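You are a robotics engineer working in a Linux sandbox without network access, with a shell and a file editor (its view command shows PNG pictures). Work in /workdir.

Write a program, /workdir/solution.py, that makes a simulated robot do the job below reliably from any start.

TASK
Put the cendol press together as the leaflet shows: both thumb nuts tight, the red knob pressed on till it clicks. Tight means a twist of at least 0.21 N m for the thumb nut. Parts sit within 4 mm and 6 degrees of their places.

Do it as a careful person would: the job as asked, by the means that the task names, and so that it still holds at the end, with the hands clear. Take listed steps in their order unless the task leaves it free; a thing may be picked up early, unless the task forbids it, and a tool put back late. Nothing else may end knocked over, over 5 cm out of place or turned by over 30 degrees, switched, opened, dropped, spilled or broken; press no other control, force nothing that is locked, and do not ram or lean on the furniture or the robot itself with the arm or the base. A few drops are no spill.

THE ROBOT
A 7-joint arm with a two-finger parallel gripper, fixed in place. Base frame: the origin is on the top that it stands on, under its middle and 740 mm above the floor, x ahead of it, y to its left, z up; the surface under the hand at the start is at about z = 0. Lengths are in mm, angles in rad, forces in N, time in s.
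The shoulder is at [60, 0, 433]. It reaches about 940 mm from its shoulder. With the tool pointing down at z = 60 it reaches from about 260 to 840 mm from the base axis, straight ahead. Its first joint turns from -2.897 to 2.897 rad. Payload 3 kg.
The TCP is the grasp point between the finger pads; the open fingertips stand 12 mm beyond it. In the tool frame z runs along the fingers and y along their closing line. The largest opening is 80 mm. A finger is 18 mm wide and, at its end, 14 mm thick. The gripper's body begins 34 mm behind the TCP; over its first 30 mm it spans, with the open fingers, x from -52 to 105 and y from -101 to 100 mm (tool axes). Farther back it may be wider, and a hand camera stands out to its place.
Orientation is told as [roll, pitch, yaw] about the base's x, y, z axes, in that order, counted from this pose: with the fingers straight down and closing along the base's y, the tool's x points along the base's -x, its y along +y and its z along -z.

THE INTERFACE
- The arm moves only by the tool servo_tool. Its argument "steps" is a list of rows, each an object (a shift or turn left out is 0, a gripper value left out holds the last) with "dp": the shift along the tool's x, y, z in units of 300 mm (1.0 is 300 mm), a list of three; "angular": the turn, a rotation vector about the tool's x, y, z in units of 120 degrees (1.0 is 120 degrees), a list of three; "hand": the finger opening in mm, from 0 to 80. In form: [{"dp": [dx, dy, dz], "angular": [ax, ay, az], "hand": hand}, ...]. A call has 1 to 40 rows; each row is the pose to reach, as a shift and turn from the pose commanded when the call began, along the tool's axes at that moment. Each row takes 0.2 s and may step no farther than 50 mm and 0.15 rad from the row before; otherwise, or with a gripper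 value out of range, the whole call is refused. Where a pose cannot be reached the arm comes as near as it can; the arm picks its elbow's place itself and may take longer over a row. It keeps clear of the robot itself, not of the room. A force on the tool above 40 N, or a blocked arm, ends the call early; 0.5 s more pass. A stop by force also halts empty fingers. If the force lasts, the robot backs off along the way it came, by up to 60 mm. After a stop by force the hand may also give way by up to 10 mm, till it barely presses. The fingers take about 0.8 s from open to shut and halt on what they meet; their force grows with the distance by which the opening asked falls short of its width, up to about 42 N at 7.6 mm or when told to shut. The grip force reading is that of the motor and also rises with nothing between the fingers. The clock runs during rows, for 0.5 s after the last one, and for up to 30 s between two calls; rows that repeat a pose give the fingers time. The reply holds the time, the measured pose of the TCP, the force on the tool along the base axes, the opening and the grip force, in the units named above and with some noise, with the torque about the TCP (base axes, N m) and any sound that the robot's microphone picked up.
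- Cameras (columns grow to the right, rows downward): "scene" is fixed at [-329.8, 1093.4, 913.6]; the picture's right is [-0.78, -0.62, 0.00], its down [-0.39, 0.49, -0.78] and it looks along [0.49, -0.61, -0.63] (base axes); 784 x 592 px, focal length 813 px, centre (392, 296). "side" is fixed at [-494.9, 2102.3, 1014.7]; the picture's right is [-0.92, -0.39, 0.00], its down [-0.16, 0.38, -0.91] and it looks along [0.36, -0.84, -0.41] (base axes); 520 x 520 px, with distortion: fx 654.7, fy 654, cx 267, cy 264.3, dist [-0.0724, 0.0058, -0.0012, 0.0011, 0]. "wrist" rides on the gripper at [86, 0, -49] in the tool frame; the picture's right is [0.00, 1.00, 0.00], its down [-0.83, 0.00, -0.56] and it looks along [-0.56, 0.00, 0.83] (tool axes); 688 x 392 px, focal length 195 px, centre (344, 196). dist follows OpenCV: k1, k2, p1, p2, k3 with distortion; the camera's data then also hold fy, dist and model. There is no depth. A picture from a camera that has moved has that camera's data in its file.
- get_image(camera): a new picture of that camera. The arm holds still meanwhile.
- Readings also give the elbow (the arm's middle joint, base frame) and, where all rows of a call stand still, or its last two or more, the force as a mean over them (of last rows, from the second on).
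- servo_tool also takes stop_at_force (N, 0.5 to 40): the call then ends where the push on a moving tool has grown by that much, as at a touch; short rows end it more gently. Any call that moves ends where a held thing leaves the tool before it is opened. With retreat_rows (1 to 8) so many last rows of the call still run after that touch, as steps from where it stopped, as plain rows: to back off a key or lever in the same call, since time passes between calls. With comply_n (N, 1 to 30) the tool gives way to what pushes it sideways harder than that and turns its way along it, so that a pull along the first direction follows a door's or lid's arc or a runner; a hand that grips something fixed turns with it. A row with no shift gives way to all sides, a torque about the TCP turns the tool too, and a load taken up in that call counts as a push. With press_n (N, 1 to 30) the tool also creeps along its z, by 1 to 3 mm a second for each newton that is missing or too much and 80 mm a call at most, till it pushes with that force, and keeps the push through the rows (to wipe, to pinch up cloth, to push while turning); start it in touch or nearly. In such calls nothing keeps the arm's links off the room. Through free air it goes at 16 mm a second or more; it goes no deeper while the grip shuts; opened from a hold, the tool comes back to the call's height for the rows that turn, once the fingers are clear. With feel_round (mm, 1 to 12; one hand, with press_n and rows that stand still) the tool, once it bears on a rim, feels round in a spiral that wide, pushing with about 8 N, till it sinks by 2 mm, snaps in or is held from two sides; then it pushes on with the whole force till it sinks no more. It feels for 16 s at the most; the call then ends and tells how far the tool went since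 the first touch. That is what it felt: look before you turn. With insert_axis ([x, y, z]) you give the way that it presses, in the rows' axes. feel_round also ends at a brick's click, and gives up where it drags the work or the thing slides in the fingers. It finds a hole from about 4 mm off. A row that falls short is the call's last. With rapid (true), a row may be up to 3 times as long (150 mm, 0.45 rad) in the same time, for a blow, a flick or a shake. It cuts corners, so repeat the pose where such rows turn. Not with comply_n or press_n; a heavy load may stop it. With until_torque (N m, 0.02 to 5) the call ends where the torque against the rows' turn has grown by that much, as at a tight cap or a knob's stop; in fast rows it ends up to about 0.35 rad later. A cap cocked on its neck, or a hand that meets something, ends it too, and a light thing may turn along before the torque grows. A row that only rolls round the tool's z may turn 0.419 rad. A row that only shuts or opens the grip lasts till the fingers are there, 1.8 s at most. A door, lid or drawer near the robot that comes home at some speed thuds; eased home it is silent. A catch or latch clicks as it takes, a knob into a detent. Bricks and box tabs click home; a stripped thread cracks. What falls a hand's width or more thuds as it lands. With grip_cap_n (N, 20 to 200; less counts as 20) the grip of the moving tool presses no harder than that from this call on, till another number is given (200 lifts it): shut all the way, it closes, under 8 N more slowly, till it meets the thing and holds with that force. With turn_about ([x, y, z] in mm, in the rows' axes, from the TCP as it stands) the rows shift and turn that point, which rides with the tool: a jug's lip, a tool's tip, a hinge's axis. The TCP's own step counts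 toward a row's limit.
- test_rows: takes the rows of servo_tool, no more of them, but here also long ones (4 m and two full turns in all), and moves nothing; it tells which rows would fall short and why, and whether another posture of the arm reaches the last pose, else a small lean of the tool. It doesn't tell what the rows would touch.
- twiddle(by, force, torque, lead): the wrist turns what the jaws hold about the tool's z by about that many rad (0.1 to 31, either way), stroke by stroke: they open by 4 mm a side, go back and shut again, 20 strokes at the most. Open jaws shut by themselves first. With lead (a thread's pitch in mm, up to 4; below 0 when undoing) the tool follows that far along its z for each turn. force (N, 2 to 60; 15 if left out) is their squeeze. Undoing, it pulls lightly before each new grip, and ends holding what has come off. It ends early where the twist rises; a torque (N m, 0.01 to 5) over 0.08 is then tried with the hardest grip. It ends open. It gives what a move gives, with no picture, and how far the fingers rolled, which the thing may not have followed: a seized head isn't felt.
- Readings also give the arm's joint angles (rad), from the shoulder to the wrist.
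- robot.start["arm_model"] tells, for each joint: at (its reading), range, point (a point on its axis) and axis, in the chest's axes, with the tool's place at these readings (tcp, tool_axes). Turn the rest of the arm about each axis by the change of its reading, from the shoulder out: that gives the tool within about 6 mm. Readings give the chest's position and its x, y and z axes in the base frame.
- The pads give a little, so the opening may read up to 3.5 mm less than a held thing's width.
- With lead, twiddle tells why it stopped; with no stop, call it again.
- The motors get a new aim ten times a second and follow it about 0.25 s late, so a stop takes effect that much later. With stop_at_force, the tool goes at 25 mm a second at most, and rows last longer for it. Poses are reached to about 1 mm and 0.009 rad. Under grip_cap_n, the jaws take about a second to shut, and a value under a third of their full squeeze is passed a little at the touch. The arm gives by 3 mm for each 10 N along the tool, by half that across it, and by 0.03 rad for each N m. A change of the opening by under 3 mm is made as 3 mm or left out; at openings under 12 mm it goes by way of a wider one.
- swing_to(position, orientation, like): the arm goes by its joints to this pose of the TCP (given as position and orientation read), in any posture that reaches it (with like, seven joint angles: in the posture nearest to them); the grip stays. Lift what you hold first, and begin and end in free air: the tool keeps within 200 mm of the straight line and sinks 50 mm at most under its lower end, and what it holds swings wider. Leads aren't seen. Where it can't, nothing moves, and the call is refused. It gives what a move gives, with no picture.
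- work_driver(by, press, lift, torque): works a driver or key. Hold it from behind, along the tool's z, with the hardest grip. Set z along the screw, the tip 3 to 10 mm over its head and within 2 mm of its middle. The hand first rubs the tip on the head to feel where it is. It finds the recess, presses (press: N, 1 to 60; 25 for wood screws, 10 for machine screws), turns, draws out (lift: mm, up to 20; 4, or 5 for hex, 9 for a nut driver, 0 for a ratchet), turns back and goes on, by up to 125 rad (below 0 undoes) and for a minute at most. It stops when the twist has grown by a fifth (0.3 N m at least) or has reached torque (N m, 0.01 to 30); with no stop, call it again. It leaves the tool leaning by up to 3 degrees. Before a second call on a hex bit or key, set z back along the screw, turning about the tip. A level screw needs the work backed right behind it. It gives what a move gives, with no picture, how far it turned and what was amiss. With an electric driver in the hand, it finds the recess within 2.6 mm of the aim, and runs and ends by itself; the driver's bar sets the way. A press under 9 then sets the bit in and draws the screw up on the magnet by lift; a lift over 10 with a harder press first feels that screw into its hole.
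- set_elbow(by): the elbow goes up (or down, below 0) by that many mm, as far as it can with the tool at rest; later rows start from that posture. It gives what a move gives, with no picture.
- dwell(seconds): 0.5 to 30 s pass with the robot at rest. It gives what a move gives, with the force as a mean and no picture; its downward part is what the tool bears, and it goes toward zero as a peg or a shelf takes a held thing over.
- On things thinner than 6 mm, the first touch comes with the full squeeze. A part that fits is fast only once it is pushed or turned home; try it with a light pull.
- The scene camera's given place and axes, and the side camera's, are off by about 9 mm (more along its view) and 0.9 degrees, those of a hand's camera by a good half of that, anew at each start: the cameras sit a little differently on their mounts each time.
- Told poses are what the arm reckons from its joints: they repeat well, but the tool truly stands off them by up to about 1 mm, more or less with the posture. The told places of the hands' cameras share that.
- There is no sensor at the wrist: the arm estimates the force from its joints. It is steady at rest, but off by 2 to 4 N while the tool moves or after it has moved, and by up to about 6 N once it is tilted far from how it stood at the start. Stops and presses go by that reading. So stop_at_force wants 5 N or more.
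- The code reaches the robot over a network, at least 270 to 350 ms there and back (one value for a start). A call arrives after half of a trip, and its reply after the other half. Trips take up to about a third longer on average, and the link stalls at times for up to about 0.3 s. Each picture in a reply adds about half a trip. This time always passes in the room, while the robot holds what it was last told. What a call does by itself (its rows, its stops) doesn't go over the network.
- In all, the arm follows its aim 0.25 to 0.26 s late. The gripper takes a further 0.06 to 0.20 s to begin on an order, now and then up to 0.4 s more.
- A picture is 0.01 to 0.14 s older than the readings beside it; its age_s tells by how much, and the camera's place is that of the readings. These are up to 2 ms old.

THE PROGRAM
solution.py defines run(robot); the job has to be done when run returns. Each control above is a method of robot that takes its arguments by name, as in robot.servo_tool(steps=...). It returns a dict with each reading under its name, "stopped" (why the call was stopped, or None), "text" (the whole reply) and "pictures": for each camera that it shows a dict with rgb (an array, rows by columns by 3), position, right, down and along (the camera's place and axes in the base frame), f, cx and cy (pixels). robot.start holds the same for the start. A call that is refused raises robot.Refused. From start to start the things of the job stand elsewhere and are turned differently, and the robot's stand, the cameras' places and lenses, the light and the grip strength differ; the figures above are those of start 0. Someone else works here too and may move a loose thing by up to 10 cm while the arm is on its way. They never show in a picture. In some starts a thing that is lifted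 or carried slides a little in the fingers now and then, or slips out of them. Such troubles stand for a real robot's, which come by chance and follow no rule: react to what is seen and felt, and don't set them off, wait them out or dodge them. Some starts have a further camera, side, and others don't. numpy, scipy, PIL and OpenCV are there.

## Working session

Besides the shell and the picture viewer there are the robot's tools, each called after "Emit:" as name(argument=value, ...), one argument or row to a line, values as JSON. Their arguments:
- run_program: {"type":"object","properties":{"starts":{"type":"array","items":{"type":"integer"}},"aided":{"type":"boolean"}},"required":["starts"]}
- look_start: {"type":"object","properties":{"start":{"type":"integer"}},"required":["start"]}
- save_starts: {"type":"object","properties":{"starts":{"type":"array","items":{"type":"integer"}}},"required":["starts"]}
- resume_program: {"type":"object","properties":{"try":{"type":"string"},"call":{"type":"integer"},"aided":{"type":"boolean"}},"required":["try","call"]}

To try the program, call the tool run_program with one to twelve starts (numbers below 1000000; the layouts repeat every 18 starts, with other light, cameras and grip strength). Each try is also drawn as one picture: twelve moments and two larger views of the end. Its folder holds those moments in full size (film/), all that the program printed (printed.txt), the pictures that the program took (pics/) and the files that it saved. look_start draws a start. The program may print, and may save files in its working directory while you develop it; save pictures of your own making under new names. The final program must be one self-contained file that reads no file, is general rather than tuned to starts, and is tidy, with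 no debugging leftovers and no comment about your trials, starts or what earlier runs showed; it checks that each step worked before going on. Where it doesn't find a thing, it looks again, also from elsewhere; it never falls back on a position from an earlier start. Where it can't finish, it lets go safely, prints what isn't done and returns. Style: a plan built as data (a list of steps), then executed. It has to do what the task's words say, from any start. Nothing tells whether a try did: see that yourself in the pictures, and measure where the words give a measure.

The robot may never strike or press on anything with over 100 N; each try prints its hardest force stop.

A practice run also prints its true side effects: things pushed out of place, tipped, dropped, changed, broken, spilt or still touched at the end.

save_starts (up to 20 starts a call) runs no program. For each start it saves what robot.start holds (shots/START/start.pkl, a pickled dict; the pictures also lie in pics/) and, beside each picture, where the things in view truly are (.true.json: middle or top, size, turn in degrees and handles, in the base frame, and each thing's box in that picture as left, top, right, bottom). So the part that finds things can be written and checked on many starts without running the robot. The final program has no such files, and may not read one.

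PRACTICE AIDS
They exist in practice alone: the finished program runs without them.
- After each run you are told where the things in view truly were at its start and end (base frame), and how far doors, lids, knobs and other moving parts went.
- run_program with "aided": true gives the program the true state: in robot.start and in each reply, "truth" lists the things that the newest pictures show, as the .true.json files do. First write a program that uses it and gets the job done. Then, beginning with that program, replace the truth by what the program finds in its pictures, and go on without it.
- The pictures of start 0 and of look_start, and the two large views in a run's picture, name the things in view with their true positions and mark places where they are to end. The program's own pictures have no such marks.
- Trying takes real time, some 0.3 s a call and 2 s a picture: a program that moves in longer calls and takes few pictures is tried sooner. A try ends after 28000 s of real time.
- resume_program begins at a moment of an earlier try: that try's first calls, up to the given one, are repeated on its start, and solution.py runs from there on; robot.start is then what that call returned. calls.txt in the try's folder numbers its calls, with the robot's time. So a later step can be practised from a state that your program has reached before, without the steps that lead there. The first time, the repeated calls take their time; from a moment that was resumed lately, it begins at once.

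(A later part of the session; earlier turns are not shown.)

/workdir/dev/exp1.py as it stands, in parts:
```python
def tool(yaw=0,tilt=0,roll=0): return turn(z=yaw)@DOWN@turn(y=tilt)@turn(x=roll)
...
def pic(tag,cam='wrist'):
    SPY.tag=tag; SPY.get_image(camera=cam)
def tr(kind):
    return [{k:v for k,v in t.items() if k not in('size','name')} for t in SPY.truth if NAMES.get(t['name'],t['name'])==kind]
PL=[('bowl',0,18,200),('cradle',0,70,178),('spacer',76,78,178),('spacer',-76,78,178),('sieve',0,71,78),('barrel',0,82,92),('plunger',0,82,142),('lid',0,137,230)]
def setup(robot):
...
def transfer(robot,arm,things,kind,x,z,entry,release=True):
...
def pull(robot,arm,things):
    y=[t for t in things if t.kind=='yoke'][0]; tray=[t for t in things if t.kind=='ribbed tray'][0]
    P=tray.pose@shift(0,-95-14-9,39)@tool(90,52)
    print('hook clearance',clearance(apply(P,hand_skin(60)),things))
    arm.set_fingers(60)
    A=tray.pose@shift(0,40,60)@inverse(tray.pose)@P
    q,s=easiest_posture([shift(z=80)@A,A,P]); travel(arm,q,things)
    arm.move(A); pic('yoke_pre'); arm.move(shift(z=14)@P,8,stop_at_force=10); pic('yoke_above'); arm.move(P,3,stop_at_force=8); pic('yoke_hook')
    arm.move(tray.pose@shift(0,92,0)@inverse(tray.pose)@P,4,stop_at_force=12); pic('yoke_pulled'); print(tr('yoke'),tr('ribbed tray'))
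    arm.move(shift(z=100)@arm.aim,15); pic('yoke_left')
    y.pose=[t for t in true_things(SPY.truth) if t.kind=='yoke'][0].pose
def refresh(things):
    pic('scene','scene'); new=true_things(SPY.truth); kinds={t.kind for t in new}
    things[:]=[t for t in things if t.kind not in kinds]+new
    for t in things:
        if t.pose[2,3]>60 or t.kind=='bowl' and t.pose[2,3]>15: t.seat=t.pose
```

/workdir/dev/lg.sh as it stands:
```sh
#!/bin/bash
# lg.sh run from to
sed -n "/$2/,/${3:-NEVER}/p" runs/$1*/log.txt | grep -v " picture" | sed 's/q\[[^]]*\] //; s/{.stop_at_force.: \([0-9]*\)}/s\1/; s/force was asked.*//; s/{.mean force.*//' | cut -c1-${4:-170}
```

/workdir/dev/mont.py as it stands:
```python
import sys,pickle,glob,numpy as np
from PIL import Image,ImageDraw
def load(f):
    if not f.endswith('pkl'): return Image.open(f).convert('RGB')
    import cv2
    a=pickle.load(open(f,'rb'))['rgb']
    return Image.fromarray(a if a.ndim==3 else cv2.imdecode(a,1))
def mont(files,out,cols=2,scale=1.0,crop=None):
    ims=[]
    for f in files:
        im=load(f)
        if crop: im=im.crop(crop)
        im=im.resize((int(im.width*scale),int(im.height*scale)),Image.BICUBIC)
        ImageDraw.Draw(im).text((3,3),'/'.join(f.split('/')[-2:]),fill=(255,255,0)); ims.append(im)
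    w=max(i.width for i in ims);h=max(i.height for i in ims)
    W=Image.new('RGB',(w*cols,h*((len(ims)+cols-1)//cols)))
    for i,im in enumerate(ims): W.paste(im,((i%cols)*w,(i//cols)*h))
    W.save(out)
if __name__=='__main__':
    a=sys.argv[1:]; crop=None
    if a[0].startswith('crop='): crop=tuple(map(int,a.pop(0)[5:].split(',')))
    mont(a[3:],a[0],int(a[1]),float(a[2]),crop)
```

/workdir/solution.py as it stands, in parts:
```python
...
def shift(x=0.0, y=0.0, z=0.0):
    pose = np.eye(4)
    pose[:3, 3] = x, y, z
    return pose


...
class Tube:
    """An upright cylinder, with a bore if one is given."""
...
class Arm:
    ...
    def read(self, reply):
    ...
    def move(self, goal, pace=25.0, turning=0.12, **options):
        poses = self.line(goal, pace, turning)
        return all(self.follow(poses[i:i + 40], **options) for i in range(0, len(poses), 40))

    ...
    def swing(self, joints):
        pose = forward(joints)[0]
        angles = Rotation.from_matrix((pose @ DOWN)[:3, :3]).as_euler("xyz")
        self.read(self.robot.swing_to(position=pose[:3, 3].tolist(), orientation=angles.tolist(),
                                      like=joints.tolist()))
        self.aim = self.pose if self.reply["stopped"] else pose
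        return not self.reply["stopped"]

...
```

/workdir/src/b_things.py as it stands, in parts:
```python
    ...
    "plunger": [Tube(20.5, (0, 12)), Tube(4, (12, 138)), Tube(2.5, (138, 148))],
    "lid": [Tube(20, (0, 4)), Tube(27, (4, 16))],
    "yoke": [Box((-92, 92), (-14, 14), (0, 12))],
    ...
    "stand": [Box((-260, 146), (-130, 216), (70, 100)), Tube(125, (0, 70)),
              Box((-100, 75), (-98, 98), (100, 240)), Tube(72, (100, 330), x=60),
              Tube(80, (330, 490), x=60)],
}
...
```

Emit:
run_program(
  starts=[16],
  aided=true,
)

```text
start 16: the program ran to its end; ended at 108 s after 180 calls; force stops 0; side effects: none; picture: runs/014_start16/film.png
truly, at the start (base frame, mm): press base middle [303.0, 274.0, 89.0], turned 169.0 degrees; enamel bowl middle [345.0, 475.0, 24.0], turned -90.0 degrees; spacer middle [360.0, 85.0, 41.0], turned -90.0 degrees; spacer middle [360.0, -65.0, 41.0], turned -90.0 degrees; cradle plate middle [263.0, 10.0, 23.0], turned -90.0 degrees; yoke bar middle [190.0, 10.0, 25.0], turned -90.0 degrees; sieve cup middle [210.0, 617.0, 15.0], turned -90.0 degrees; barrel middle [370.0, 617.0, 34.0], turned -90.0 degrees; plunger middle [290.0, 617.0, 78.0], turned -90.0 degrees; barrel lid middle [186.0, 449.0, 12.0], turned -69.0 degrees; thumb nut middle [360.0, 38.0, 12.0], turned -90.0 degrees; thumb nut middle [360.0, -18.0, 12.0], turned -90.0 degrees; palm knob middle [307.0, 563.0, 20.0], turned -92.0 degrees; draining tray middle [285.0, 535.0, 7.0], turned -90.0 degrees; cendol press leaflet middle [543.0, 352.0, 133.0], turned -90.0 degrees
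truly, at the end (base frame, mm): press base middle [303.0, 274.0, 89.0], turned 169.0 degrees; enamel bowl middle [345.0, 475.0, 24.0], turned -90.0 degrees; spacer middle [360.0, 85.0, 41.0], turned -90.0 degrees; spacer middle [360.0, -65.0, 41.0], turned -90.0 degrees; cradle plate middle [263.0, 10.0, 23.0], turned -90.0 degrees; yoke bar middle [190.0, 10.0, 25.0], turned -90.0 degrees; sieve cup middle [210.0, 617.0, 15.0], turned -90.0 degrees; barrel middle [370.0, 617.0, 34.0], turned -90.0 degrees; plunger middle [290.0, 617.0, 78.0], turned -90.0 degrees; barrel lid middle [186.0, 449.0, 12.0], turned -69.0 degrees; thumb nut middle [360.0, 38.0, 12.0], turned -90.0 degrees; thumb nut middle [360.0, -18.0, 12.0], turned -90.0 degrees; palm knob middle [307.0, 563.0, 20.0], turned -92.0 degrees; ribbed tray middle [285.0, 10.0, 10.0], turned -90.0 degrees
62.0 [19, 56, 72, 18, 75] 
60 0 75 10 38 x None  every row is in reach
60 0 75 -70 38 x None  every row is in reach
60 0 75 90 38 x None  every row is in reach
60 0 75 -170 38 x None  every row is in reach
60 0 75 10 130 x 162.0 [19, 56, 73, 18, 92] 
60 25 30 10 38 x 216.0 [26, 65, 76, 20, 170] 
60 25 30 -70 38 x 180.0 [-8, 15, 40, 13, 142] 
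60 25 30 90 38 x 192.0 [2, 66, 52, 21, 173] 
60 25 30 -170 38 x 180.0 [-8, 33, 64, 37, 146] 
60 25 30 10 130 x 201.0 [34, 74, 62, 5, 80] 
60 25 45 10 38 x 189.0 [8, 38, 75, 18, 161] 
60 25 45 -70 38 x 171.0 [-7, 15, 57, 19, 162] 
60 25 45 90 38 x 171.0 [-7, 54, 57, 32, 163] 
60 25 45 -170 38 x 171.0 [-7, 31, 65, 37, 165] 
60 25 45 10 130 x 171.0 [16, 56, 57, 0, 68] 
60 25 60 10 38 x 165.0 [-3, 15, 71, 22, 158] 
60 25 60 -70 38 x 162.0 [-4, 10, 67, 27, 160] 
60 25 60 90 38 x 162.0 [-4, 46, 74, 53, 166] 
60 25 60 -170 38 x 162.0 [-4, 28, 67, 38, 189] 
60 25 60 10 130 x 174.0 [17, 56, 67, 21, 73] 
60 50 30 10 38 x 213.0 [-9, 30, 61, 34, 151] 
60 50 30 -70 38 x 213.0 [-9, 12, 61, 6, 140] 
60 50 30 90 38 x 213.0 [-9, 76, 85, 40, 176] 
60 50 30 -170 38 x 213.0 [-9, 46, 61, 50, 146] 
60 50 30 10 130 x 204.0 [28, 67, 50, 25, 71] 
60 50 45 10 38 x 207.0 [-8, 34, 64, 42, 164] 
60 50 45 -70 38 x 207.0 [-8, 12, 64, 12, 159] 
60 50 45 90 38 x 207.0 [-8, 71, 91, 61, 170] 
60 50 45 -170 38 x 207.0 [-8, 42, 64, 46, 160] 
60 50 45 10 130 x 189.0 [17, 56, 42, 18, 71] 
60 50 60 10 38 x 201.0 [-7, 35, 66, 53, 166] 
60 50 60 -70 38 x 201.0 [-7, 11, 66, 19, 169] 
60 50 60 90 38 x 201.0 [-7, 66, 98, 84, 179] 
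60 50 60 -170 38 x 201.0 [-7, 37, 66, 42, 184] 
60 50 60 10 130 x 192.0 [18, 57, 51, 21, 79] 
60 180 0 10 38 x 201.0 [-1, 23, 70, 13, 143] 
60 180 0 -70 38 x 195.0 [-7, 26, 64, 15, 142] 
60 180 0 90 38 x 195.0 [-7, 33, 64, 15, 142] 
60 180 0 -170 38 x 165.0 [-6, 34, 42, 20, 142] 
60 180 0 10 130 x 255.0 [90, 127, 124, 67, 84] lear posture reaches the last pose from here)
60 180 -15 10 38 x 183.0 [-6, 28, 65, 9, 139] 
60 180 -15 -70 38 x 183.0 [-6, 34, 65, 24, 139] 
60 180 -15 90 38 x 186.0 [-3, 43, 68, 37, 140] 
60 180 -15 -170 38 x 153.0 [-4, 33, 61, 32, 138] 
60 180 -15 10 130 x 255.0 [99, 129, 137, 80, 116] lear posture reaches the last pose from here)
60 180 -30 10 38 x 165.0 [0, 28, 63, 6, 150] 
60 180 -30 -70 38 x 165.0 [0, 28, 63, 22, 150] 
60 180 -30 90 38 x 165.0 [0, 33, 63, 34, 150] 
60 180 -30 -170 38 x 141.0 [-6, 31, 67, 36, 149] 
60 180 -30 10 130 x 207.0 [53, 88, 105, 48, 110] lear posture reaches the last pose from here)
```

```bash
cd /workdir && grep -E "^0 (0|180) " runs/014_start16/printed.txt | cut -c1-60 | paste - - | column -t -s$'\t'; python3 dev/mont.py v/a.png 3 0.9 shots/0/pics/000_side.png shots/7/pics/000_scene.png shots/2/pics/000_scene.png
```

```text
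bash: column: command not found
```

View /workdir/v/a.png

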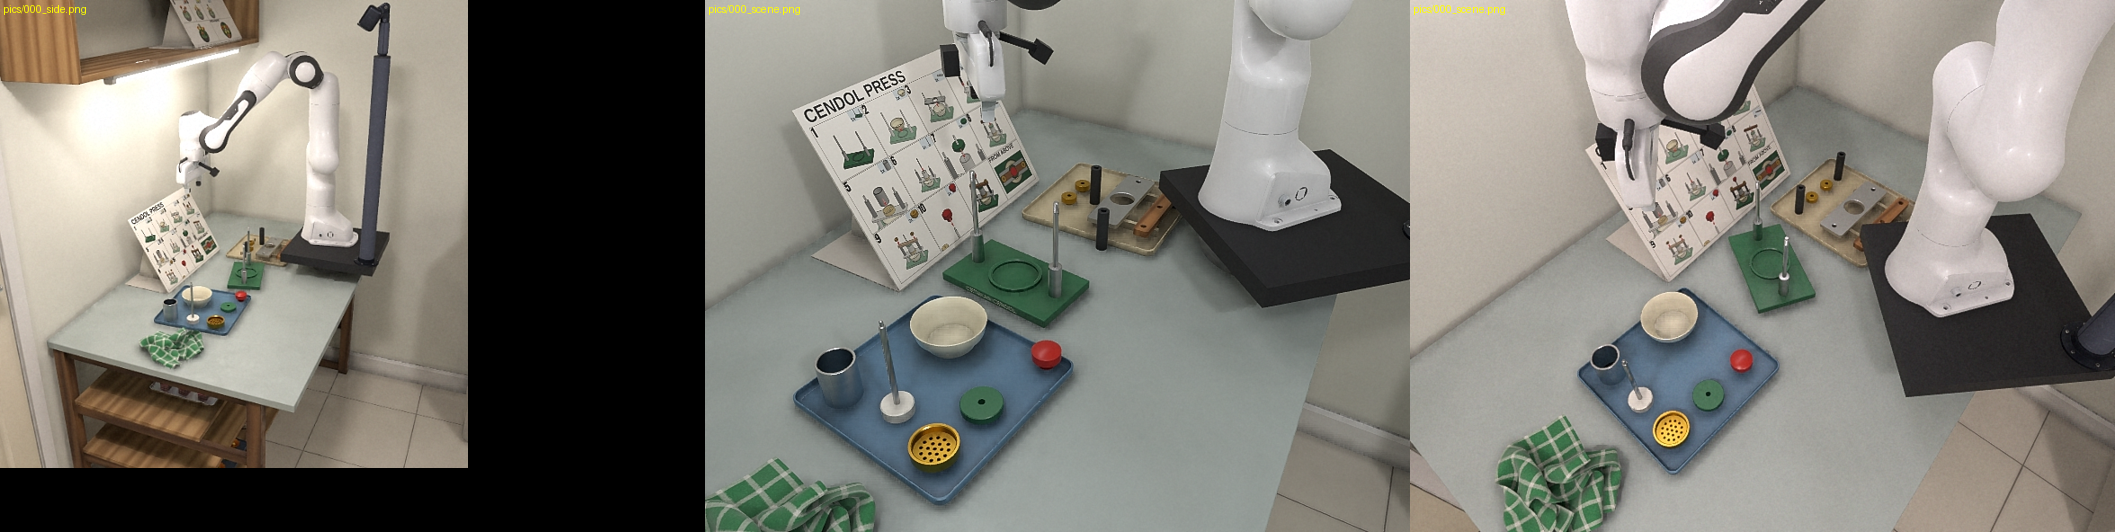

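```bash
cd /workdir && grep -E "^0 (0) " runs/014_start16/printed.txt | cut -c1-60 | paste - -; grep -E "^60 0 " runs/014_start16/printed.txt | grep -v " 130 x"| cut -c1-50 | paste - - -
```

```text
0 0 15 10 38 x 237.0 [13, 49, 68, 11, 162] 	0 0 15 -70 38 x 210.0 [12, 43, 41, 8, 148] 
0 0 15 90 38 x 201.0 [12, 44, 32, 18, 145] 	0 0 15 -170 38 x 150.0 [-7, 30, 58, 30, 138] 
0 0 15 10 130 x 237.0 [82, 112, 68, 11, 97] lear posture rea	0 0 30 10 38 x 216.0 [32, 67, 76, 19, 173] 
0 0 30 -70 38 x 192.0 [31, 62, 52, 16, 162] 	0 0 30 90 38 x 183.0 [31, 57, 43, 24, 158] 
0 0 30 -170 38 x 141.0 [-6, 31, 59, 36, 149] 	0 0 30 10 130 x 201.0 [48, 82, 61, 4, 80] 
0 0 45 10 38 x 186.0 [42, 46, 74, 17, 161] 	0 0 45 -70 38 x 162.0 [23, 32, 50, 14, 160] 
0 0 45 90 38 x 153.0 [16, 33, 41, 23, 161] 	0 0 45 -170 38 x None  every row is in reach
0 0 45 10 130 x 168.0 [25, 61, 56, -1, 68] 	0 0 55 10 38 x 168.0 [29, 28, 75, 18, 158] 
0 0 55 -70 38 x 144.0 [14, 16, 51, 15, 157] 	0 0 55 90 38 x None  every row is in reach
0 0 55 -170 38 x None  every row is in reach	0 0 55 10 130 x 165.0 [21, 58, 72, 15, 67] 
0 0 65 10 38 x 150.0 [20, 10, 76, 19, 159] 	0 0 65 -70 38 x None  every row is in reach
0 0 65 90 38 x None  every row is in reach	0 0 65 -170 38 x None  every row is in reach
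0 0 65 10 130 x 165.0 [21, 57, 75, 18, 76] 	0 0 75 10 38 x None  every row is in reach
0 0 75 -70 38 x None  every row is in reach	0 0 75 90 38 x None  every row is in reach
0 0 75 -170 38 x None  every row is in reach	0 0 75 10 130 x 165.0 [21, 57, 76, 19, 94] 
60 0 15 10 38 x 237.0 [13, 49, 68, 11, 162] 	60 0 15 -70 38 x 210.0 [12, 43, 41, 8, 148] 	60 0 15 90 38 x 201.0 [12, 44, 32, 18, 145] 
60 0 15 -170 38 x 150.0 [-7, 30, 58, 30, 138] 	60 0 30 10 38 x 216.0 [32, 67, 76, 19, 173] 	60 0 30 -70 38 x 192.0 [31, 55, 52, 16, 162] 
60 0 30 90 38 x 183.0 [31, 50, 43, 24, 158] 	60 0 30 -170 38 x 141.0 [-6, 31, 59, 36, 149] 	60 0 45 10 38 x 186.0 [42, 47, 74, 17, 161] 
60 0 45 -70 38 x 162.0 [23, 24, 50, 14, 160] 	60 0 45 90 38 x 153.0 [16, 21, 41, 23, 161] 	60 0 45 -170 38 x None  every row is in reach
60 0 55 10 38 x 168.0 [29, 29, 75, 18, 158] 	60 0 55 -70 38 x 144.0 [14, 7, 51, 15, 157] 	60 0 55 90 38 x None  every row is in reach
60 0 55 -170 38 x None  every row is in reach	60 0 65 10 38 x 150.0 [20, 12, 76, 19, 159] 	60 0 65 -70 38 x None  every row is in reach
60 0 65 90 38 x None  every row is in reach	60 0 65 -170 38 x None  every row is in reach	60 0 75 10 38 x None  every row is in reach
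60 0 75 -70 38 x None  every row is in reach	60 0 75 90 38 x None  every row is in reach	60 0 75 -170 38 x None  every row is in reach
```

```bash
cd /workdir && tail -18 runs/013_start16/calls.txt | head -4; python3 - <<'EOF'
s=open('dev/exp1.py').read()
s=s.replace("shift(0,-95-14-9,39)@tool(90,52)","shift(0,-95-14-8,38.5)@tool(90,60)").replace("('lid',0,137,230)","('lid',0,136,230)")
open('dev/exp1.py','w').write(s)
s=open('src/b_things.py').read()
s=s.replace("Tube(72, (100, 330), x=60)","Tube(92, (100, 330), x=60)").replace("Tube(80, (330, 490), x=60)","Tube(100, (330, 490), x=60)").replace('"lid": [Tube(20, (0, 4)), Tube(27, (4, 16))]','"lid": [Tube(20, (0, 6)), Tube(26.5, (6, 16))]')
open('src/b_things.py','w').write(s)
EOF
cat src/[a-d]_*.py dev/spy.py dev/exp1.py - > solution.py <<'EOF'
START=16
def run(robot):
    robot,arm,things=setup(robot); refresh(things)
    pull(robot,arm,things)
    transfer(robot,arm,things,'yoke',0,152,230)
EOF
```

```text
275 456.8 s get_image
276 458.8 s servo_tool
277 460.0 s servo_tool
278 461.4 s swing_to
```

Emit:
resume_program(
  try="013_start16",
  call=276,
  aided=true,
)

```text
start 16: the program crashed; ended at 517 s after 38 calls; force stops 0; side effects: press yoke is still touched; picture: runs/015_start16/film.png
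truly, at the start (base frame, mm): press base middle [303.0, 274.0, 89.0], turned 169.0 degrees; enamel bowl middle [345.0, 475.0, 24.0], turned -90.0 degrees; spacer middle [360.0, 85.0, 41.0], turned -90.0 degrees; spacer middle [360.0, -65.0, 41.0], turned -90.0 degrees; cradle plate middle [263.0, 10.0, 23.0], turned -90.0 degrees; yoke bar middle [190.0, 10.0, 25.0], turned -90.0 degrees; sieve cup middle [210.0, 617.0, 15.0], turned -90.0 degrees; barrel middle [370.0, 617.0, 34.0], turned -90.0 degrees; plunger middle [290.0, 617.0, 78.0], turned -90.0 degrees; barrel lid middle [186.0, 449.0, 12.0], turned -69.0 degrees; thumb nut middle [360.0, 38.0, 12.0], turned -90.0 degrees; thumb nut middle [360.0, -18.0, 12.0], turned -90.0 degrees; palm knob middle [307.0, 563.0, 20.0], turned -92.0 degrees; draining tray middle [285.0, 535.0, 7.0], turned -90.0 degrees; cendol press leaflet middle [543.0, 352.0, 133.0], turned -90.0 degrees
truly, at the end (base frame, mm): press base middle [303.0, 274.0, 89.0], turned 169.0 degrees; enamel bowl middle [302.0, 274.0, 38.0], turned -174.0 degrees; spacer middle [229.0, 289.0, 115.0], turned -52.0 degrees; spacer middle [378.0, 259.0, 115.0], turned -30.0 degrees; cradle plate middle [303.0, 274.0, 74.0], turned -11.0 degrees; yoke bar middle [277.0, 9.0, 155.0], turned -90.0 degrees; sieve cup middle [302.0, 274.0, 82.0], turned -71.0 degrees; barrel middle [302.0, 273.0, 112.0], turned 89.0 degrees; plunger middle [301.0, 273.0, 156.0], turned -112.0 degrees; barrel lid middle [301.0, 273.0, 144.0], turned -114.0 degrees; thumb nut middle [360.0, 38.0, 12.0], turned -90.0 degrees; thumb nut middle [360.0, -18.0, 12.0], turned -90.0 degrees; palm knob middle [307.0, 563.0, 20.0], turned -92.0 degrees; ribbed tray middle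 [285.0, 10.0, 10.0], turned -90.0 degrees; cendol press leaflet middle [543.0, 352.0, 133.0], turned -90.0 degrees
hook clearance 1.839745962155618
[{'centre': [277.0, 10.0, 25.0], 'yaw': -90.0, 'tilt': 0, 'foot_top_z': [19.0, 31.0]}] [{'centre': [285.0, 10.0, 10.0], 'yaw': -90.0, 'tilt': 0, 'foot_top_z': [0.0, 19.0]}]
yoke pick (array([-0.03,  0.41,  0.  ,  2.73, -2.48,  0.  ,  0.88]), np.float64(4.938787187578596), 180) place (array([ 0.74, -0.12,  0.02,  2.77,  0.01,  0.5 ,  0.95]), np.float64(1.2476929442334355), 180)
Traceback (most recent call last):
  File "solution.py", line 535, in run
    transfer(robot,arm,things,'yoke',0,152,230)
    ~~~~~~~~^^^^^^^^^^^^^^^^^^^^^^^^^^^^^^^^^^^
  File "solution.py", line 490, in transfer
    travel(arm,b2[0],oth); pic(kind+'_over'); SPY.note(tr(kind),'seat',seat[:3,3])
    ~~~~~~^^^^^^^^^^^^^^^
  File "solution.py", line 451, in travel
    for i in range(n): arm.swing(a+(t-a)*(i+1)/n)
                       ~~~~~~~~~^^^^^^^^^^^^^^^^^
  File "solution.py", line 372, in swing
    self.read(self.robot.swing_to(position=pose[:3, 3].tolist(), orientation=angles.tolist(),
              ~~~~~~~~~~~~~~~~~~~^^^^^^^^^^^^^^^^^^^^^^^^^^^^^^^^^^^^^^^^^^^^^^^^^^^^^^^^^^^^
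  File "solution.py", line 405, in call
    try: rep=getattr(s.r,name)(**k)
             ~~~~~~~~~~~~~~~~~^^^^^
Refused: it found no way there; nothing moved
```

```bash
cd /workdir && grep -v picture runs/015_start16/log.txt | sed 's/F\[.*\] w/w/; s/{.mean.*//' | cut -c1-170
```

```text
>> hook clearance 1.839745962155618
2 t460.6 servo1  p[304.4,274.3,268.2] o[0.0,0.731,0.506] w59.5/0.0 q[0.87,0.16,-0.12,2.32,0.18,1.39,0.14]  
3 t462.0 swing  p[313.2,283.2,330.4] o[-0.002,0.729,0.506] w59.5/0.0 q[0.7,0.08,0.06,2.24,0.16,1.54,0.18]  
4 t464.5 swing  p[439.0,27.2,330.1] o[0.002,1.046,0.003] w59.5/0.1 q[0.24,0.32,-0.2,2.0,0.07,1.88,-0.01]  
5 t467.6 swing  p[208.5,10.0,178.5] o[0.002,1.046,0.003] w59.5/0.1 q[0.24,0.21,-0.18,2.79,0.07,1.2,-0.03]  
## swing err [ 0. -0. -0. -0.  0.  0. -0.]
6 t469.2 servo4  p[208.5,10.1,98.2] o[0.002,1.049,0.004] w59.5/0.1 q[0.22,0.53,-0.13,2.69,0.14,0.99,-0.09]  
8 t473.0 servo8 {'stop_at_force': 10} p[167.7,9.8,52.5] o[0.002,1.047,0.004] w59.5/0.1 q[0.19,0.69,-0.08,2.72,0.19,0.79,-0.12]  
10 t475.4 servo5 {'stop_at_force': 8} p[168.2,10.2,38.1] o[0.002,1.047,0.004] w59.5/0.0 q[0.19,0.75,-0.08,2.68,0.2,0.77,-0.12]  
12 t481.6 servo24 {'stop_at_force': 12} p[260.2,10.5,39.4] o[0.002,1.047,0.004] w59.5/0.0 q[0.18,0.76,-0.11,2.45,0.15,1.0,-0.1]  
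>> [{'centre': [277.0, 10.0, 25.0], 'yaw': -90.0, 'tilt': 0, 'foot_top_z': [19.0, 31.0]}] [{'centre': [285.0, 10.0, 10.0], 'yaw': -90.0, 'tilt': 0, 'foot_top_z': [0.0, 19
14 t484.4 servo7  p[259.9,9.7,138.3] o[0.0,1.046,0.003] w59.5/0.0 q[0.2,0.42,-0.15,2.59,0.09,1.18,-0.06]  
>> yoke pick (array([-0.03,  0.41,  0.  ,  2.73, -2.48,  0.  ,  0.88]), np.float64(4.938787187578596), 180) place (array([ 0.74, -0.12,  0.02,  2.77,  0.01,  0.5 ,  0.95]
17 t486.8 servo1  p[260.2,9.8,138.3] o[0.002,1.046,0.003] w49.6/0.1 q[0.2,0.42,-0.15,2.59,0.09,1.18,-0.06]  
18 t488.8 swing  p[439.6,18.3,330.4] o[0.005,1.04,0.007] w49.6/0.1 q[0.18,0.31,-0.16,2.0,0.05,1.87,-0.01]  
19 t491.3 swing  p[431.7,80.5,330.3] o[-0.002,0.002,1.569] w49.6/0.1 q[0.81,-0.43,-0.63,2.72,-0.35,0.8,-1.09]  
20 t493.9 swing  p[470.5,86.0,262.8] o[-0.518,0.152,1.464] w49.6/0.1 q[0.61,-0.1,-0.49,2.73,-1.55,0.28,0.08]  
21 t496.5 swing  p[276.9,47.0,157.8] o[0.0,-0.002,1.571] w49.6/0.1 q[0.52,0.22,-0.48,2.76,-2.63,-0.21,1.12]  
## swing err [ 0.04 -0.   -0.07  0.02  0.09  0.   -0.12]
22 t497.9 servo3  p[277.9,46.8,88.4] o[-0.002,0.0,1.571] w49.6/0.0 q[-0.05,0.45,0.03,2.7,-2.53,0.02,0.94]  
24 t500.1 servo4  p[277.5,47.2,47.9] o[-0.002,0.0,1.571] w49.6/0.0 q[-0.18,0.61,0.13,2.65,-2.55,0.14,0.92]  
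25 t501.9 servo5 {'stop_at_force': 8} p[278.0,47.3,28.2] o[0.0,0.0,1.571] w49.6/0.0 q[-0.23,0.69,0.16,2.62,-2.56,0.18,0.89]  
26 t503.0 servo1  p[276.4,46.7,28.3] o[0.0,-0.002,1.571] w49.6/0.0 q[-0.23,0.69,0.17,2.62,-2.56,0.19,0.89]  
27 t504.0 servo1  p[276.4,46.8,28.3] o[0.0,-0.002,1.571] w49.6/0.1 q[-0.23,0.69,0.17,2.62,-2.56,0.19,0.89]  
28 t505.1 servo1  p[277.4,47.1,27.6] o[0.0,-0.002,1.571] w49.6/0.0 q[-0.23,0.69,0.16,2.62,-2.56,0.19,0.89]  
29 t506.1 servo1  p[277.5,47.0,27.6] o[0.0,-0.002,1.571] w49.6/0.0 q[-0.23,0.69,0.16,2.62,-2.56,0.19,0.89]  
30 t507.2 servo1  p[276.7,47.6,28.2] o[0.0,-0.002,1.571] w49.6/0.1 q[-0.23,0.69,0.17,2.62,-2.56,0.19,0.89]  
31 t508.2 servo1  p[276.8,47.3,27.8] o[0.0,-0.002,1.571] w49.6/0.1 q[-0.23,0.69,0.17,2.62,-2.56,0.19,0.89]  
33 t510.7 servo1  p[276.8,47.3,27.8] o[0.0,-0.002,1.571] w27.6/24.5 q[-0.23,0.69,0.17,2.62,-2.56,0.19,0.89]  
## [{'centre': [277.0, 10.0, 25.0], 'yaw': -90.0, 'tilt': 0, 'foot_top_z': [19.0, 31.0]}]
35 t512.9 servo4  p[276.8,47.3,58.4] o[0.0,-0.002,1.571] w27.6/24.9 q[-0.2,0.57,0.14,2.67,-2.51,0.12,0.86]  
36 t515.7 servo6  p[276.8,46.2,157.5] o[0.0,-0.002,1.573] w27.6/25.3 q[0.69,0.23,-0.72,2.81,-2.36,-0.22,0.78]  
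## [{'centre': [277.0, 9.0, 155.0], 'yaw': -89.0, 'tilt': 0, 'foot_top_z': [149.0, 161.0]}]
REFUSED swing_to it found no way there; nothing moved
```

```bash
cd /workdir && python3 - <<'EOF'
s=open('dev/exp1.py').read()
s=s.replace("""        for i in range(n): arm.swing(a+(t-a)*(i+1)/n)
""","""        try:
            for i in range(n): arm.swing(a+(t-a)*(i+1)/n)
        except SPY.Refused:
            print('refused',a,t,i,n); a=arm.joints
            for i in range(5):
                try: arm.swing(a+(t-a)*(i+1)/5)
                except SPY.Refused: print('again',i)
""")
open('dev/exp1.py','w').write(s)
EOF
cat src/[a-d]_*.py dev/spy.py dev/exp1.py - > solution.py <<'EOF'
START=16
def run(robot):
    robot,arm,things=setup(robot); refresh(things)
    pull(robot,arm,things)
    if not transfer(robot,arm,things,'yoke',0,152,230): return
    transfer(robot,arm,things,'nut',76,176,178,release=False)
EOF
```

```text
(no output)
```

Emit:
resume_program(
  try="013_start16",
  call=276,
  aided=true,
)

```text
start 16: the program ran to its end; ended at 614 s after 100 calls; force stops 0; side effects: press nut is still touched; picture: runs/016_start16/film.png
truly, at the start (base frame, mm): press base middle [303.0, 274.0, 89.0], turned 169.0 degrees; enamel bowl middle [345.0, 475.0, 24.0], turned -90.0 degrees; spacer middle [360.0, 85.0, 41.0], turned -90.0 degrees; spacer middle [360.0, -65.0, 41.0], turned -90.0 degrees; cradle plate middle [263.0, 10.0, 23.0], turned -90.0 degrees; yoke bar middle [190.0, 10.0, 25.0], turned -90.0 degrees; sieve cup middle [210.0, 617.0, 15.0], turned -90.0 degrees; barrel middle [370.0, 617.0, 34.0], turned -90.0 degrees; plunger middle [290.0, 617.0, 78.0], turned -90.0 degrees; barrel lid middle [186.0, 449.0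, 12.0], turned -69.0 degrees; thumb nut middle [360.0, 38.0, 12.0], turned -90.0 degrees; thumb nut middle [360.0, -18.0, 12.0], turned -90.0 degrees; palm knob middle [307.0, 563.0, 20.0], turned -92.0 degrees; draining tray middle [285.0, 535.0, 7.0], turned -90.0 degrees; cendol press leaflet middle [543.0, 352.0, 133.0], turned -90.0 degrees
truly, at the end (base frame, mm): press base middle [303.0, 274.0, 89.0], turned 169.0 degrees; enamel bowl middle [302.0, 274.0, 38.0], turned -174.0 degrees; spacer middle [229.0, 289.0, 115.0], turned -52.0 degrees; spacer middle [378.0, 259.0, 115.0], turned -30.0 degrees; cradle plate middle [303.0, 274.0, 74.0], turned -11.0 degrees; yoke bar middle [302.0, 274.0, 158.0], turned 169.0 degrees; sieve cup middle [302.0, 274.0, 82.0], turned -71.0 degrees; barrel middle [303.0, 274.0, 112.0], turned 89.0 degrees; plunger middle [303.0, 274.0, 156.0], turned -110.0 degrees; barrel lid middle [303.0, 274.0, 144.0], turned -113.0 degrees; thumb nut middle [229.0, 289.0, 180.0], turned 10.0 degrees; thumb nut middle [360.0, -18.0, 12.0], turned -90.0 degrees; palm knob middle [307.0, 563.0, 20.0], turned -92.0 degrees; draining tray middle [285.0, 535.0, 7.0], turned -90.0 degrees; cendol press leaflet middle [543.0, 352.0, 133.0], turned -90.0 degrees; ribbed tray middle [285.0, 10.0, 10.0], turned -90.0 degrees
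hook clearance 1.839745962155618
[{'centre': [277.0, 10.0, 25.0], 'yaw': -90.0, 'tilt': 0, 'foot_top_z': [19.0, 31.0]}] [{'centre': [285.0, 10.0, 10.0], 'yaw': -90.0, 'tilt': 0, 'foot_top_z': [0.0, 19.0]}]
yoke pick (array([-0.03,  0.41,  0.  ,  2.73, -2.48,  0.  ,  0.88]), np.float64(4.938787187578596), 180) place (array([ 0.74, -0.12,  0.02,  2.77,  0.01,  0.5 ,  0.95]), np.float64(1.2476929442334355), 180)
refused [ 0.77  0.24 -0.81  2.82 -2.3  -0.24  0.72] [ 0.84 -0.44 -0.66  2.72 -0.36  0.81 -1.08] 0 2
[{'centre': [303.0, 274.0, 158.0], 'yaw': 169.0, 'tilt': 0, 'foot_top_z': [152.0, 164.0]}] [{'centre': [303.0, 274.0, 89.0], 'yaw': 169.0, 'tilt': 0, 'foot_top_z': [0.0, 178.0]}]
nut pick (array([ 0.12,  0.41,  0.01,  2.91,  0.03, -0.18,  1.5 ]), np.float64(1.842007927574081), 10) place (array([ 1.05, -0.1 , -0.  ,  2.93, -0.  ,  0.31,  0.71]), np.float64(0.9487110848353281), 210)
```

```bash
cd /workdir && dev/lg.sh 016 "yoke_over" "nut pick" 150 | grep -v servo1\ ; dev/lg.sh 016 "nut_hover" NEVER 150; tail -3 runs/016_start16/calls.txt; python3 dev/mont.py v/a.png 2 1 runs/016_start16/*{yoke_{shut,hover,down,done},nut_{at,shut,hover,down}}.pkl
```

```text
## [{'centre': [303.0, 274.0, 248.0], 'yaw': 169.0, 'tilt': 0, 'foot_top_z': [242.0, 254.0]}] seat [303. 274. 152.]
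42 t525.0 servo2 s10 p[339.5,267.5,242.9] o[0.002,0.0,-0.189] F[1.4,-0.2,-0.1] M[0.05,0.16,0.23] w27.6/24.3  
## [{'centre': [303.0, 273.0, 240.0], 'yaw': 169.0, 'tilt': 0, 'foot_top_z': [234.0, 247.0]}]
51 t539.1 servo27 s13 p[339.0,267.8,216.8] o[0.002,-0.002,-0.188] F[-0.9,-1.2,0.3] M[0.14,0.02,0.22] w27.6/24.4  
52 t544.1 servo30 s13 p[338.9,267.3,180.4] o[0.002,-0.002,-0.188] F[0.5,-1.3,0.6] M[0.14,-0.03,0.22] w27.6/24.8 stopped in row 21: the force on the to
## peck [0. 0. 0.] 171.32603604928534
## [{'centre': [302.0, 274.0, 173.0], 'yaw': 169.0, 'tilt': 8, 'foot_top_z': [154.0, 191.0]}]
55 t548.5 servo27 s13 p[338.7,267.7,180.4] o[0.002,-0.002,-0.188] F[-1.3,-2.1,3.2] M[-0.02,-0.04,0.08] w27.6/25.0 stopped in row 10: the force on the 
## peck [-0.91  0.63  0.18] 171.32603604928534
## [{'centre': [302.0, 275.0, 172.0], 'yaw': 169.0, 'tilt': 8, 'foot_top_z': [153.0, 192.0]}]
58 t552.9 servo27 s13 p[338.5,267.3,180.2] o[0.002,-0.002,-0.188] F[-1.4,-2.3,2.8] M[0.06,-0.17,0.04] w27.6/24.8 stopped in row 10: the force on the t
## peck [-0.38  0.41  0.15] 171.12603604928532
## [{'centre': [302.0, 275.0, 172.0], 'yaw': 169.0, 'tilt': 9, 'foot_top_z': [152.0, 192.0]}]
61 t557.1 servo27 s13 p[338.7,267.6,180.2] o[0.001,-0.002,-0.189] F[-1.1,-1.6,1.4] M[0.14,-0.09,0.13] w27.6/24.8 stopped in row 8: the force on the to
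## peck [0.21 0.02 0.22] 171.12602254931795
## [{'centre': [302.0, 275.0, 172.0], 'yaw': 169.0, 'tilt': 8, 'foot_top_z': [153.0, 192.0]}]
64 t561.5 servo27 s13 p[338.6,266.8,179.3] o[0.002,-0.003,-0.192] F[1.1,-1.4,0.6] M[0.17,0.28,0.2] w27.6/25.2 stopped in row 10: the force on the tool
## peck [-0.52 -0.11 -0.19] 170.18905866638255
## [{'centre': [302.0, 274.0, 171.0], 'yaw': 169.0, 'tilt': 9, 'foot_top_z': [152.0, 191.0]}]
67 t565.7 servo27 s13 p[338.9,266.8,179.9] o[0.0,0.002,-0.192] F[0.3,-0.8,0.7] M[0.02,0.15,0.19] w27.6/25.1 stopped in row 8: the force on the tool ch
## peck [ 0.42  0.03 -0.12] 170.97401795066068
## [{'centre': [302.0, 274.0, 172.0], 'yaw': 169.0, 'tilt': 8, 'foot_top_z': [154.0, 191.0]}]
70 t573.5 servo27 s13 p[338.9,266.6,160.6] o[0.002,0.005,-0.192] F[1.0,-6.2,8.6] M[0.22,0.21,0.21] w27.6/25.5  
## peck [-0.55 -0.18  0.  ] 151.78512972870226
## foot z 151.78512972870226
## [{'centre': [302.0, 274.0, 158.0], 'yaw': 169.0, 'tilt': 0, 'foot_top_z': [152.0, 164.0]}]
73 t578.0 servo5  p[338.2,267.6,198.0] o[0.002,0.004,-0.192] F[0.5,0.5,-0.7] M[-0.03,0.11,0.1] w39.7/0.0  
>> [{'centre': [303.0, 274.0, 158.0], 'yaw': 169.0, 'tilt': 0, 'foot_top_z': [152.0, 164.0]}] [{'centre': [303.0, 274.0, 89.0], 'yaw': 169.0, 'tilt': 
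75 t580.2 servo4  p[339.3,267.0,250.9] o[0.004,0.004,-0.192] F[-0.1,-1.1,0.5] M[0.13,0.02,0.02] w39.7/0.0  
>> nut pick (array([ 0.12,  0.41,  0.01,  2.91,  0.03, -0.18,  1.5 ]), np.float64(1.842007927574081), 10) place (array([ 1.05, -0.1 , -0.  ,  2.93, -0
## [{'centre': [228.0, 289.0, 190.0], 'yaw': 9.0, 'tilt': 0, 'foot_top_z': [182.0, 198.0]}, {'centre': [360.0, -18.0, 12.0], 'yaw': -90.0, 'tilt': 0, 
97 t609.9 servo1  p[228.2,288.6,199.4] o[-0.002,0.0,0.332] F[-0.3,0.6,-0.1] M[-0.08,0.04,0.22] w29.1/25.1  
98 t612.9 servo11 s13 p[228.2,288.2,189.2] o[-0.002,0.0,0.33] F[1.3,-1.7,1.7] M[-0.14,0.06,0.2] w29.1/24.8  
## peck [0. 0. 0.] 172.20003399998865
## foot z 172.20003399998865
## [{'centre': [229.0, 289.0, 180.0], 'yaw': 10.0, 'tilt': 0, 'foot_top_z': [172.0, 188.0]}, {'centre': [360.0, -18.0, 12.0], 'yaw': -90.0, 'tilt': 0,
373 609.9 s servo_tool
374 612.9 s servo_tool
375 613.3 s get_image
```

View /workdir/v/a.png

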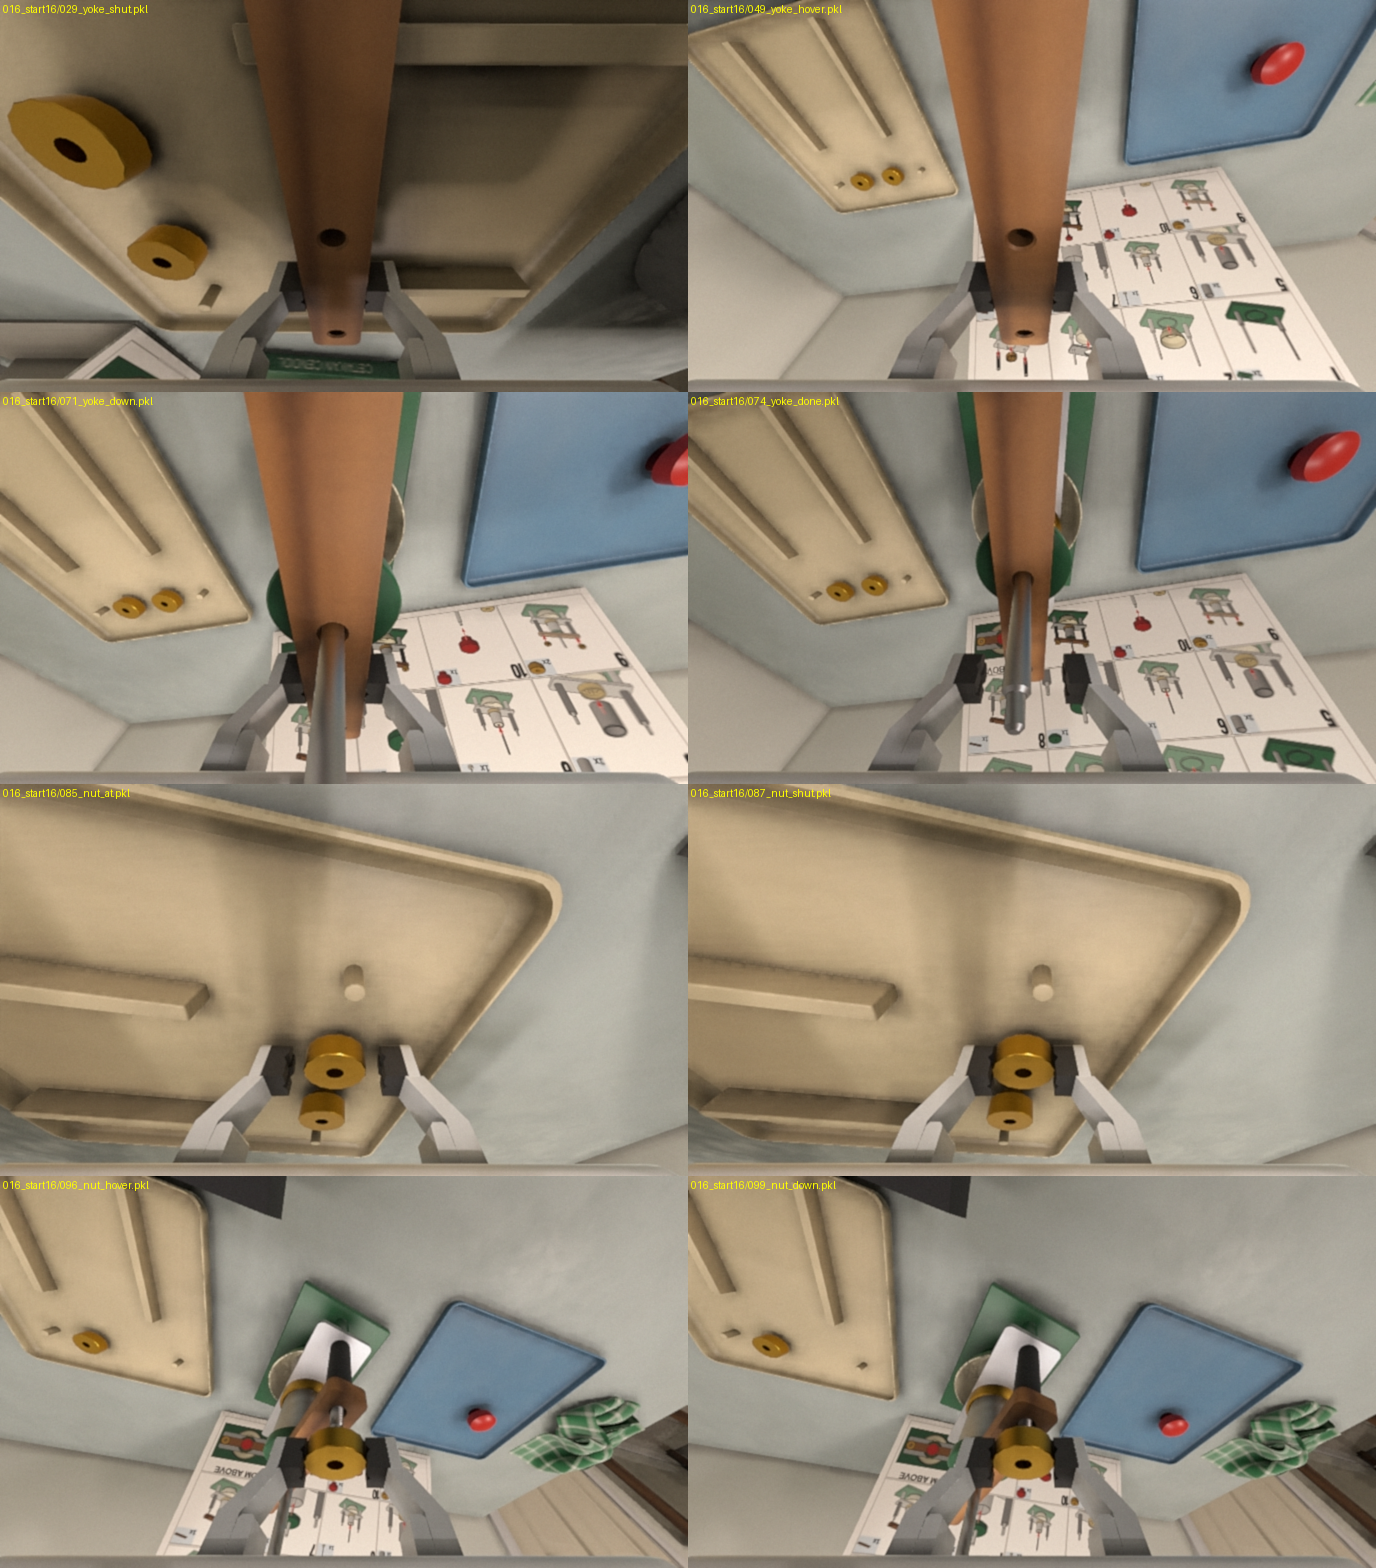

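```bash
cd /workdir && cat src/[a-d]_*.py dev/spy.py dev/exp1.py - > solution.py <<'EOF'
START=16
def run(robot):
    robot,arm,things=setup(robot); refresh(things)
    def st(tag): pic(tag); print(tag,tr('nut')[0],tr('base')[0]['centre'])
    arm.move(shift(z=-12)@arm.aim,1,stop_at_force=8); st('down')
    for by in (1.0,3.0,6.0,31,31):
        r=robot.twiddle(by=by,force=15,torque=0.3,lead=1.25); print(r['text'].replace('\n',' | ')[-330:] if by==1 else ''); arm.read(r); st('tw')
EOF
```

```text
(no output)
```

Emit:
resume_program(
  try="016_start16",
  call=375,
  aided=true,
)

```text
start 16: the program ran to its end; ended at 834 s after 13 calls; force stops 0; side effects: none; picture: runs/017_start16/film.png
truly, at the start (base frame, mm): press base middle [303.0, 274.0, 89.0], turned 169.0 degrees; enamel bowl middle [345.0, 475.0, 24.0], turned -90.0 degrees; spacer middle [360.0, 85.0, 41.0], turned -90.0 degrees; spacer middle [360.0, -65.0, 41.0], turned -90.0 degrees; cradle plate middle [263.0, 10.0, 23.0], turned -90.0 degrees; yoke bar middle [190.0, 10.0, 25.0], turned -90.0 degrees; sieve cup middle [210.0, 617.0, 15.0], turned -90.0 degrees; barrel middle [370.0, 617.0, 34.0], turned -90.0 degrees; plunger middle [290.0, 617.0, 78.0], turned -90.0 degrees; barrel lid middle [186.0, 449.0, 12.0], turned -69.0 degrees; thumb nut middle [360.0, 38.0, 12.0], turned -90.0 degrees; thumb nut middle [360.0, -18.0, 12.0], turned -90.0 degrees; palm knob middle [307.0, 563.0, 20.0], turned -92.0 degrees; draining tray middle [285.0, 535.0, 7.0], turned -90.0 degrees; cendol press leaflet middle [543.0, 352.0, 133.0], turned -90.0 degrees
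truly, at the end (base frame, mm): press base middle [303.0, 273.0, 89.0], turned 169.0 degrees; enamel bowl middle [302.0, 274.0, 38.0], turned -173.0 degrees; spacer middle [228.0, 288.0, 115.0], turned -52.0 degrees; spacer middle [378.0, 258.0, 115.0], turned -30.0 degrees; cradle plate middle [303.0, 272.0, 74.0], turned -11.0 degrees; yoke bar middle [303.0, 273.0, 158.0], turned 169.0 degrees; sieve cup middle [302.0, 272.0, 82.0], turned -71.0 degrees; barrel middle [302.0, 271.0, 112.0], turned 88.0 degrees; plunger middle [303.0, 273.0, 157.0], turned -111.0 degrees; barrel lid middle [303.0, 272.0, 144.0], turned -114.0 degrees; thumb nut middle [228.0, 288.0, 175.0], turned 21.0 degrees; thumb nut middle [360.0, -18.0, 12.0], turned -90.0 degrees; palm knob middle [307.0, 563.0, 20.0], turned -92.0 degrees; draining tray middle [285.0, 535.0, 7.0], turned -90.0 degrees; cendol press leaflet middle [543.0, 352.0, 133.0], turned -90.0 degrees; ribbed tray middle [285.0, 10.0, 10.0], turned -90.0 degrees
down {'centre': [229.0, 289.0, 180.0], 'yaw': 10.0, 'tilt': 0, 'foot_top_z': [172.0, 188.0]} [303.0, 274.0, 89.0]
an force: [-0.28, 0.94, -0.84] | moment: [-0.08, -0.06, 0.12] | width: 45.3 | grasp_force: 0.3 | joint angles: [0.944, -0.002, 0.099, 2.923, 0.014, 0.223, 0.635] | elbow: [100.9, 71.0, 749.1] | chest position: [0.0, 0.2, 433.1] | chest axes: [[1.0, 0.0, 0.0], [0.0, 1.0, 0.0], [0.0, 0.0, 1.0]] | fingers rolled: 0.995 | strokes: 2
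tw {'centre': [229.0, 289.0, 180.0], 'yaw': -49.0, 'tilt': 0, 'foot_top_z': [172.0, 188.0]} [303.0, 274.0, 89.0]

tw {'centre': [229.0, 289.0, 179.0], 'yaw': 139.0, 'tilt': 0, 'foot_top_z': [171.0, 187.0]} [303.0, 274.0, 89.0]

tw {'centre': [229.0, 289.0, 178.0], 'yaw': 159.0, 'tilt': 0, 'foot_top_z': [170.0, 186.0]} [303.0, 274.0, 89.0]

tw {'centre': [228.0, 288.0, 176.0], 'yaw': 78.0, 'tilt': 0, 'foot_top_z': [168.0, 184.0]} [303.0, 273.0, 89.0]

tw {'centre': [228.0, 288.0, 175.0], 'yaw': 21.0, 'tilt': 0, 'foot_top_z': [167.0, 183.0]} [303.0, 273.0, 89.0]
```

```bash
cd /workdir && grep -v -E "picture|>>" runs/017_start16/log.txt | cut -c1-420
```

```text
2 t614.4 servo13 {'stop_at_force': 8} p[228.6,288.1,185.1] o[-0.002,0.0,0.332] F[-0.2,-0.8,2.7] M[0.06,0.14,0.21] w29.1/24.4 q[0.99,-0.0,0.05,2.92,-0.0,0.22,0.71] stopped in row 7: the force on the tool changed by as much a 
4 t629.0 twidd {'by': 1.0,'force': 15,'torque': 0.3,'lead': 1.25} p[228.6,288.0,185.3] o[0.002,0.003,0.394] F[-0.3,0.9,-0.3] M[-0.08,-0.06,0.12] w45.3/0.3 q[0.94,-0.0,0.1,2.92,0.01,0.22,0.64]  {'mean force': [-0.28,0.94,-0.84],'fingers rolled': 0.995,'strokes': 2}
6 t654.3 twidd {'by': 3.0,'force': 15,'torque': 0.3,'lead': 1.25} p[228.4,288.2,186.4] o[-0.009,-0.004,0.558] F[-0.1,0.3,-0.8] M[0.08,0.11,0.2] w44.3/0.0 q[0.8,-0.01,0.24,2.92,-0.03,0.23,0.51]  {'mean force': [0.01,0.29,-0.72],'fingers rolled': 3.002,'strokes': 3}
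8 t702.8 twidd {'by': 6.0,'force': 15,'torque': 0.3,'lead': 1.25} p[228.2,288.5,186.5] o[-0.018,-0.016,-0.171] F[1.6,-2.1,-0.2] M[0.15,0.3,0.16] w44.3/0.1 q[0.65,-0.01,0.39,2.92,-0.07,0.24,1.28]  {'mean force': [1.55,-2.14,-0.16],'fingers rolled': 6.004,'strokes': 6}
10 t769.8 twidd {'by': 31,'force': 15,'torque': 0.3,'lead': 1.25} p[228.8,288.3,185.0] o[-0.019,-0.002,-0.517] F[0.4,-0.2,-0.1] M[0.06,0.1,0.11] w45.3/0.0 q[0.57,0.0,0.47,2.91,-0.01,0.25,1.56]  {'mean force': [0.48,-0.25,-0.07],'fingers rolled': 7.627,'strokes': 7}
12 t833.6 twidd {'by': 31,'force': 15,'torque': 0.3,'lead': 1.25} p[228.4,288.2,183.4] o[-0.016,0.004,-0.505] F[1.3,-1.2,0.2] M[0.13,0.22,0.22] w44.6/0.0 q[0.54,0.01,0.5,2.92,0.0,0.24,1.54]  {'mean force': [1.37,-1.02,0.26],'fingers rolled': 7.33,'strokes': 7}
```

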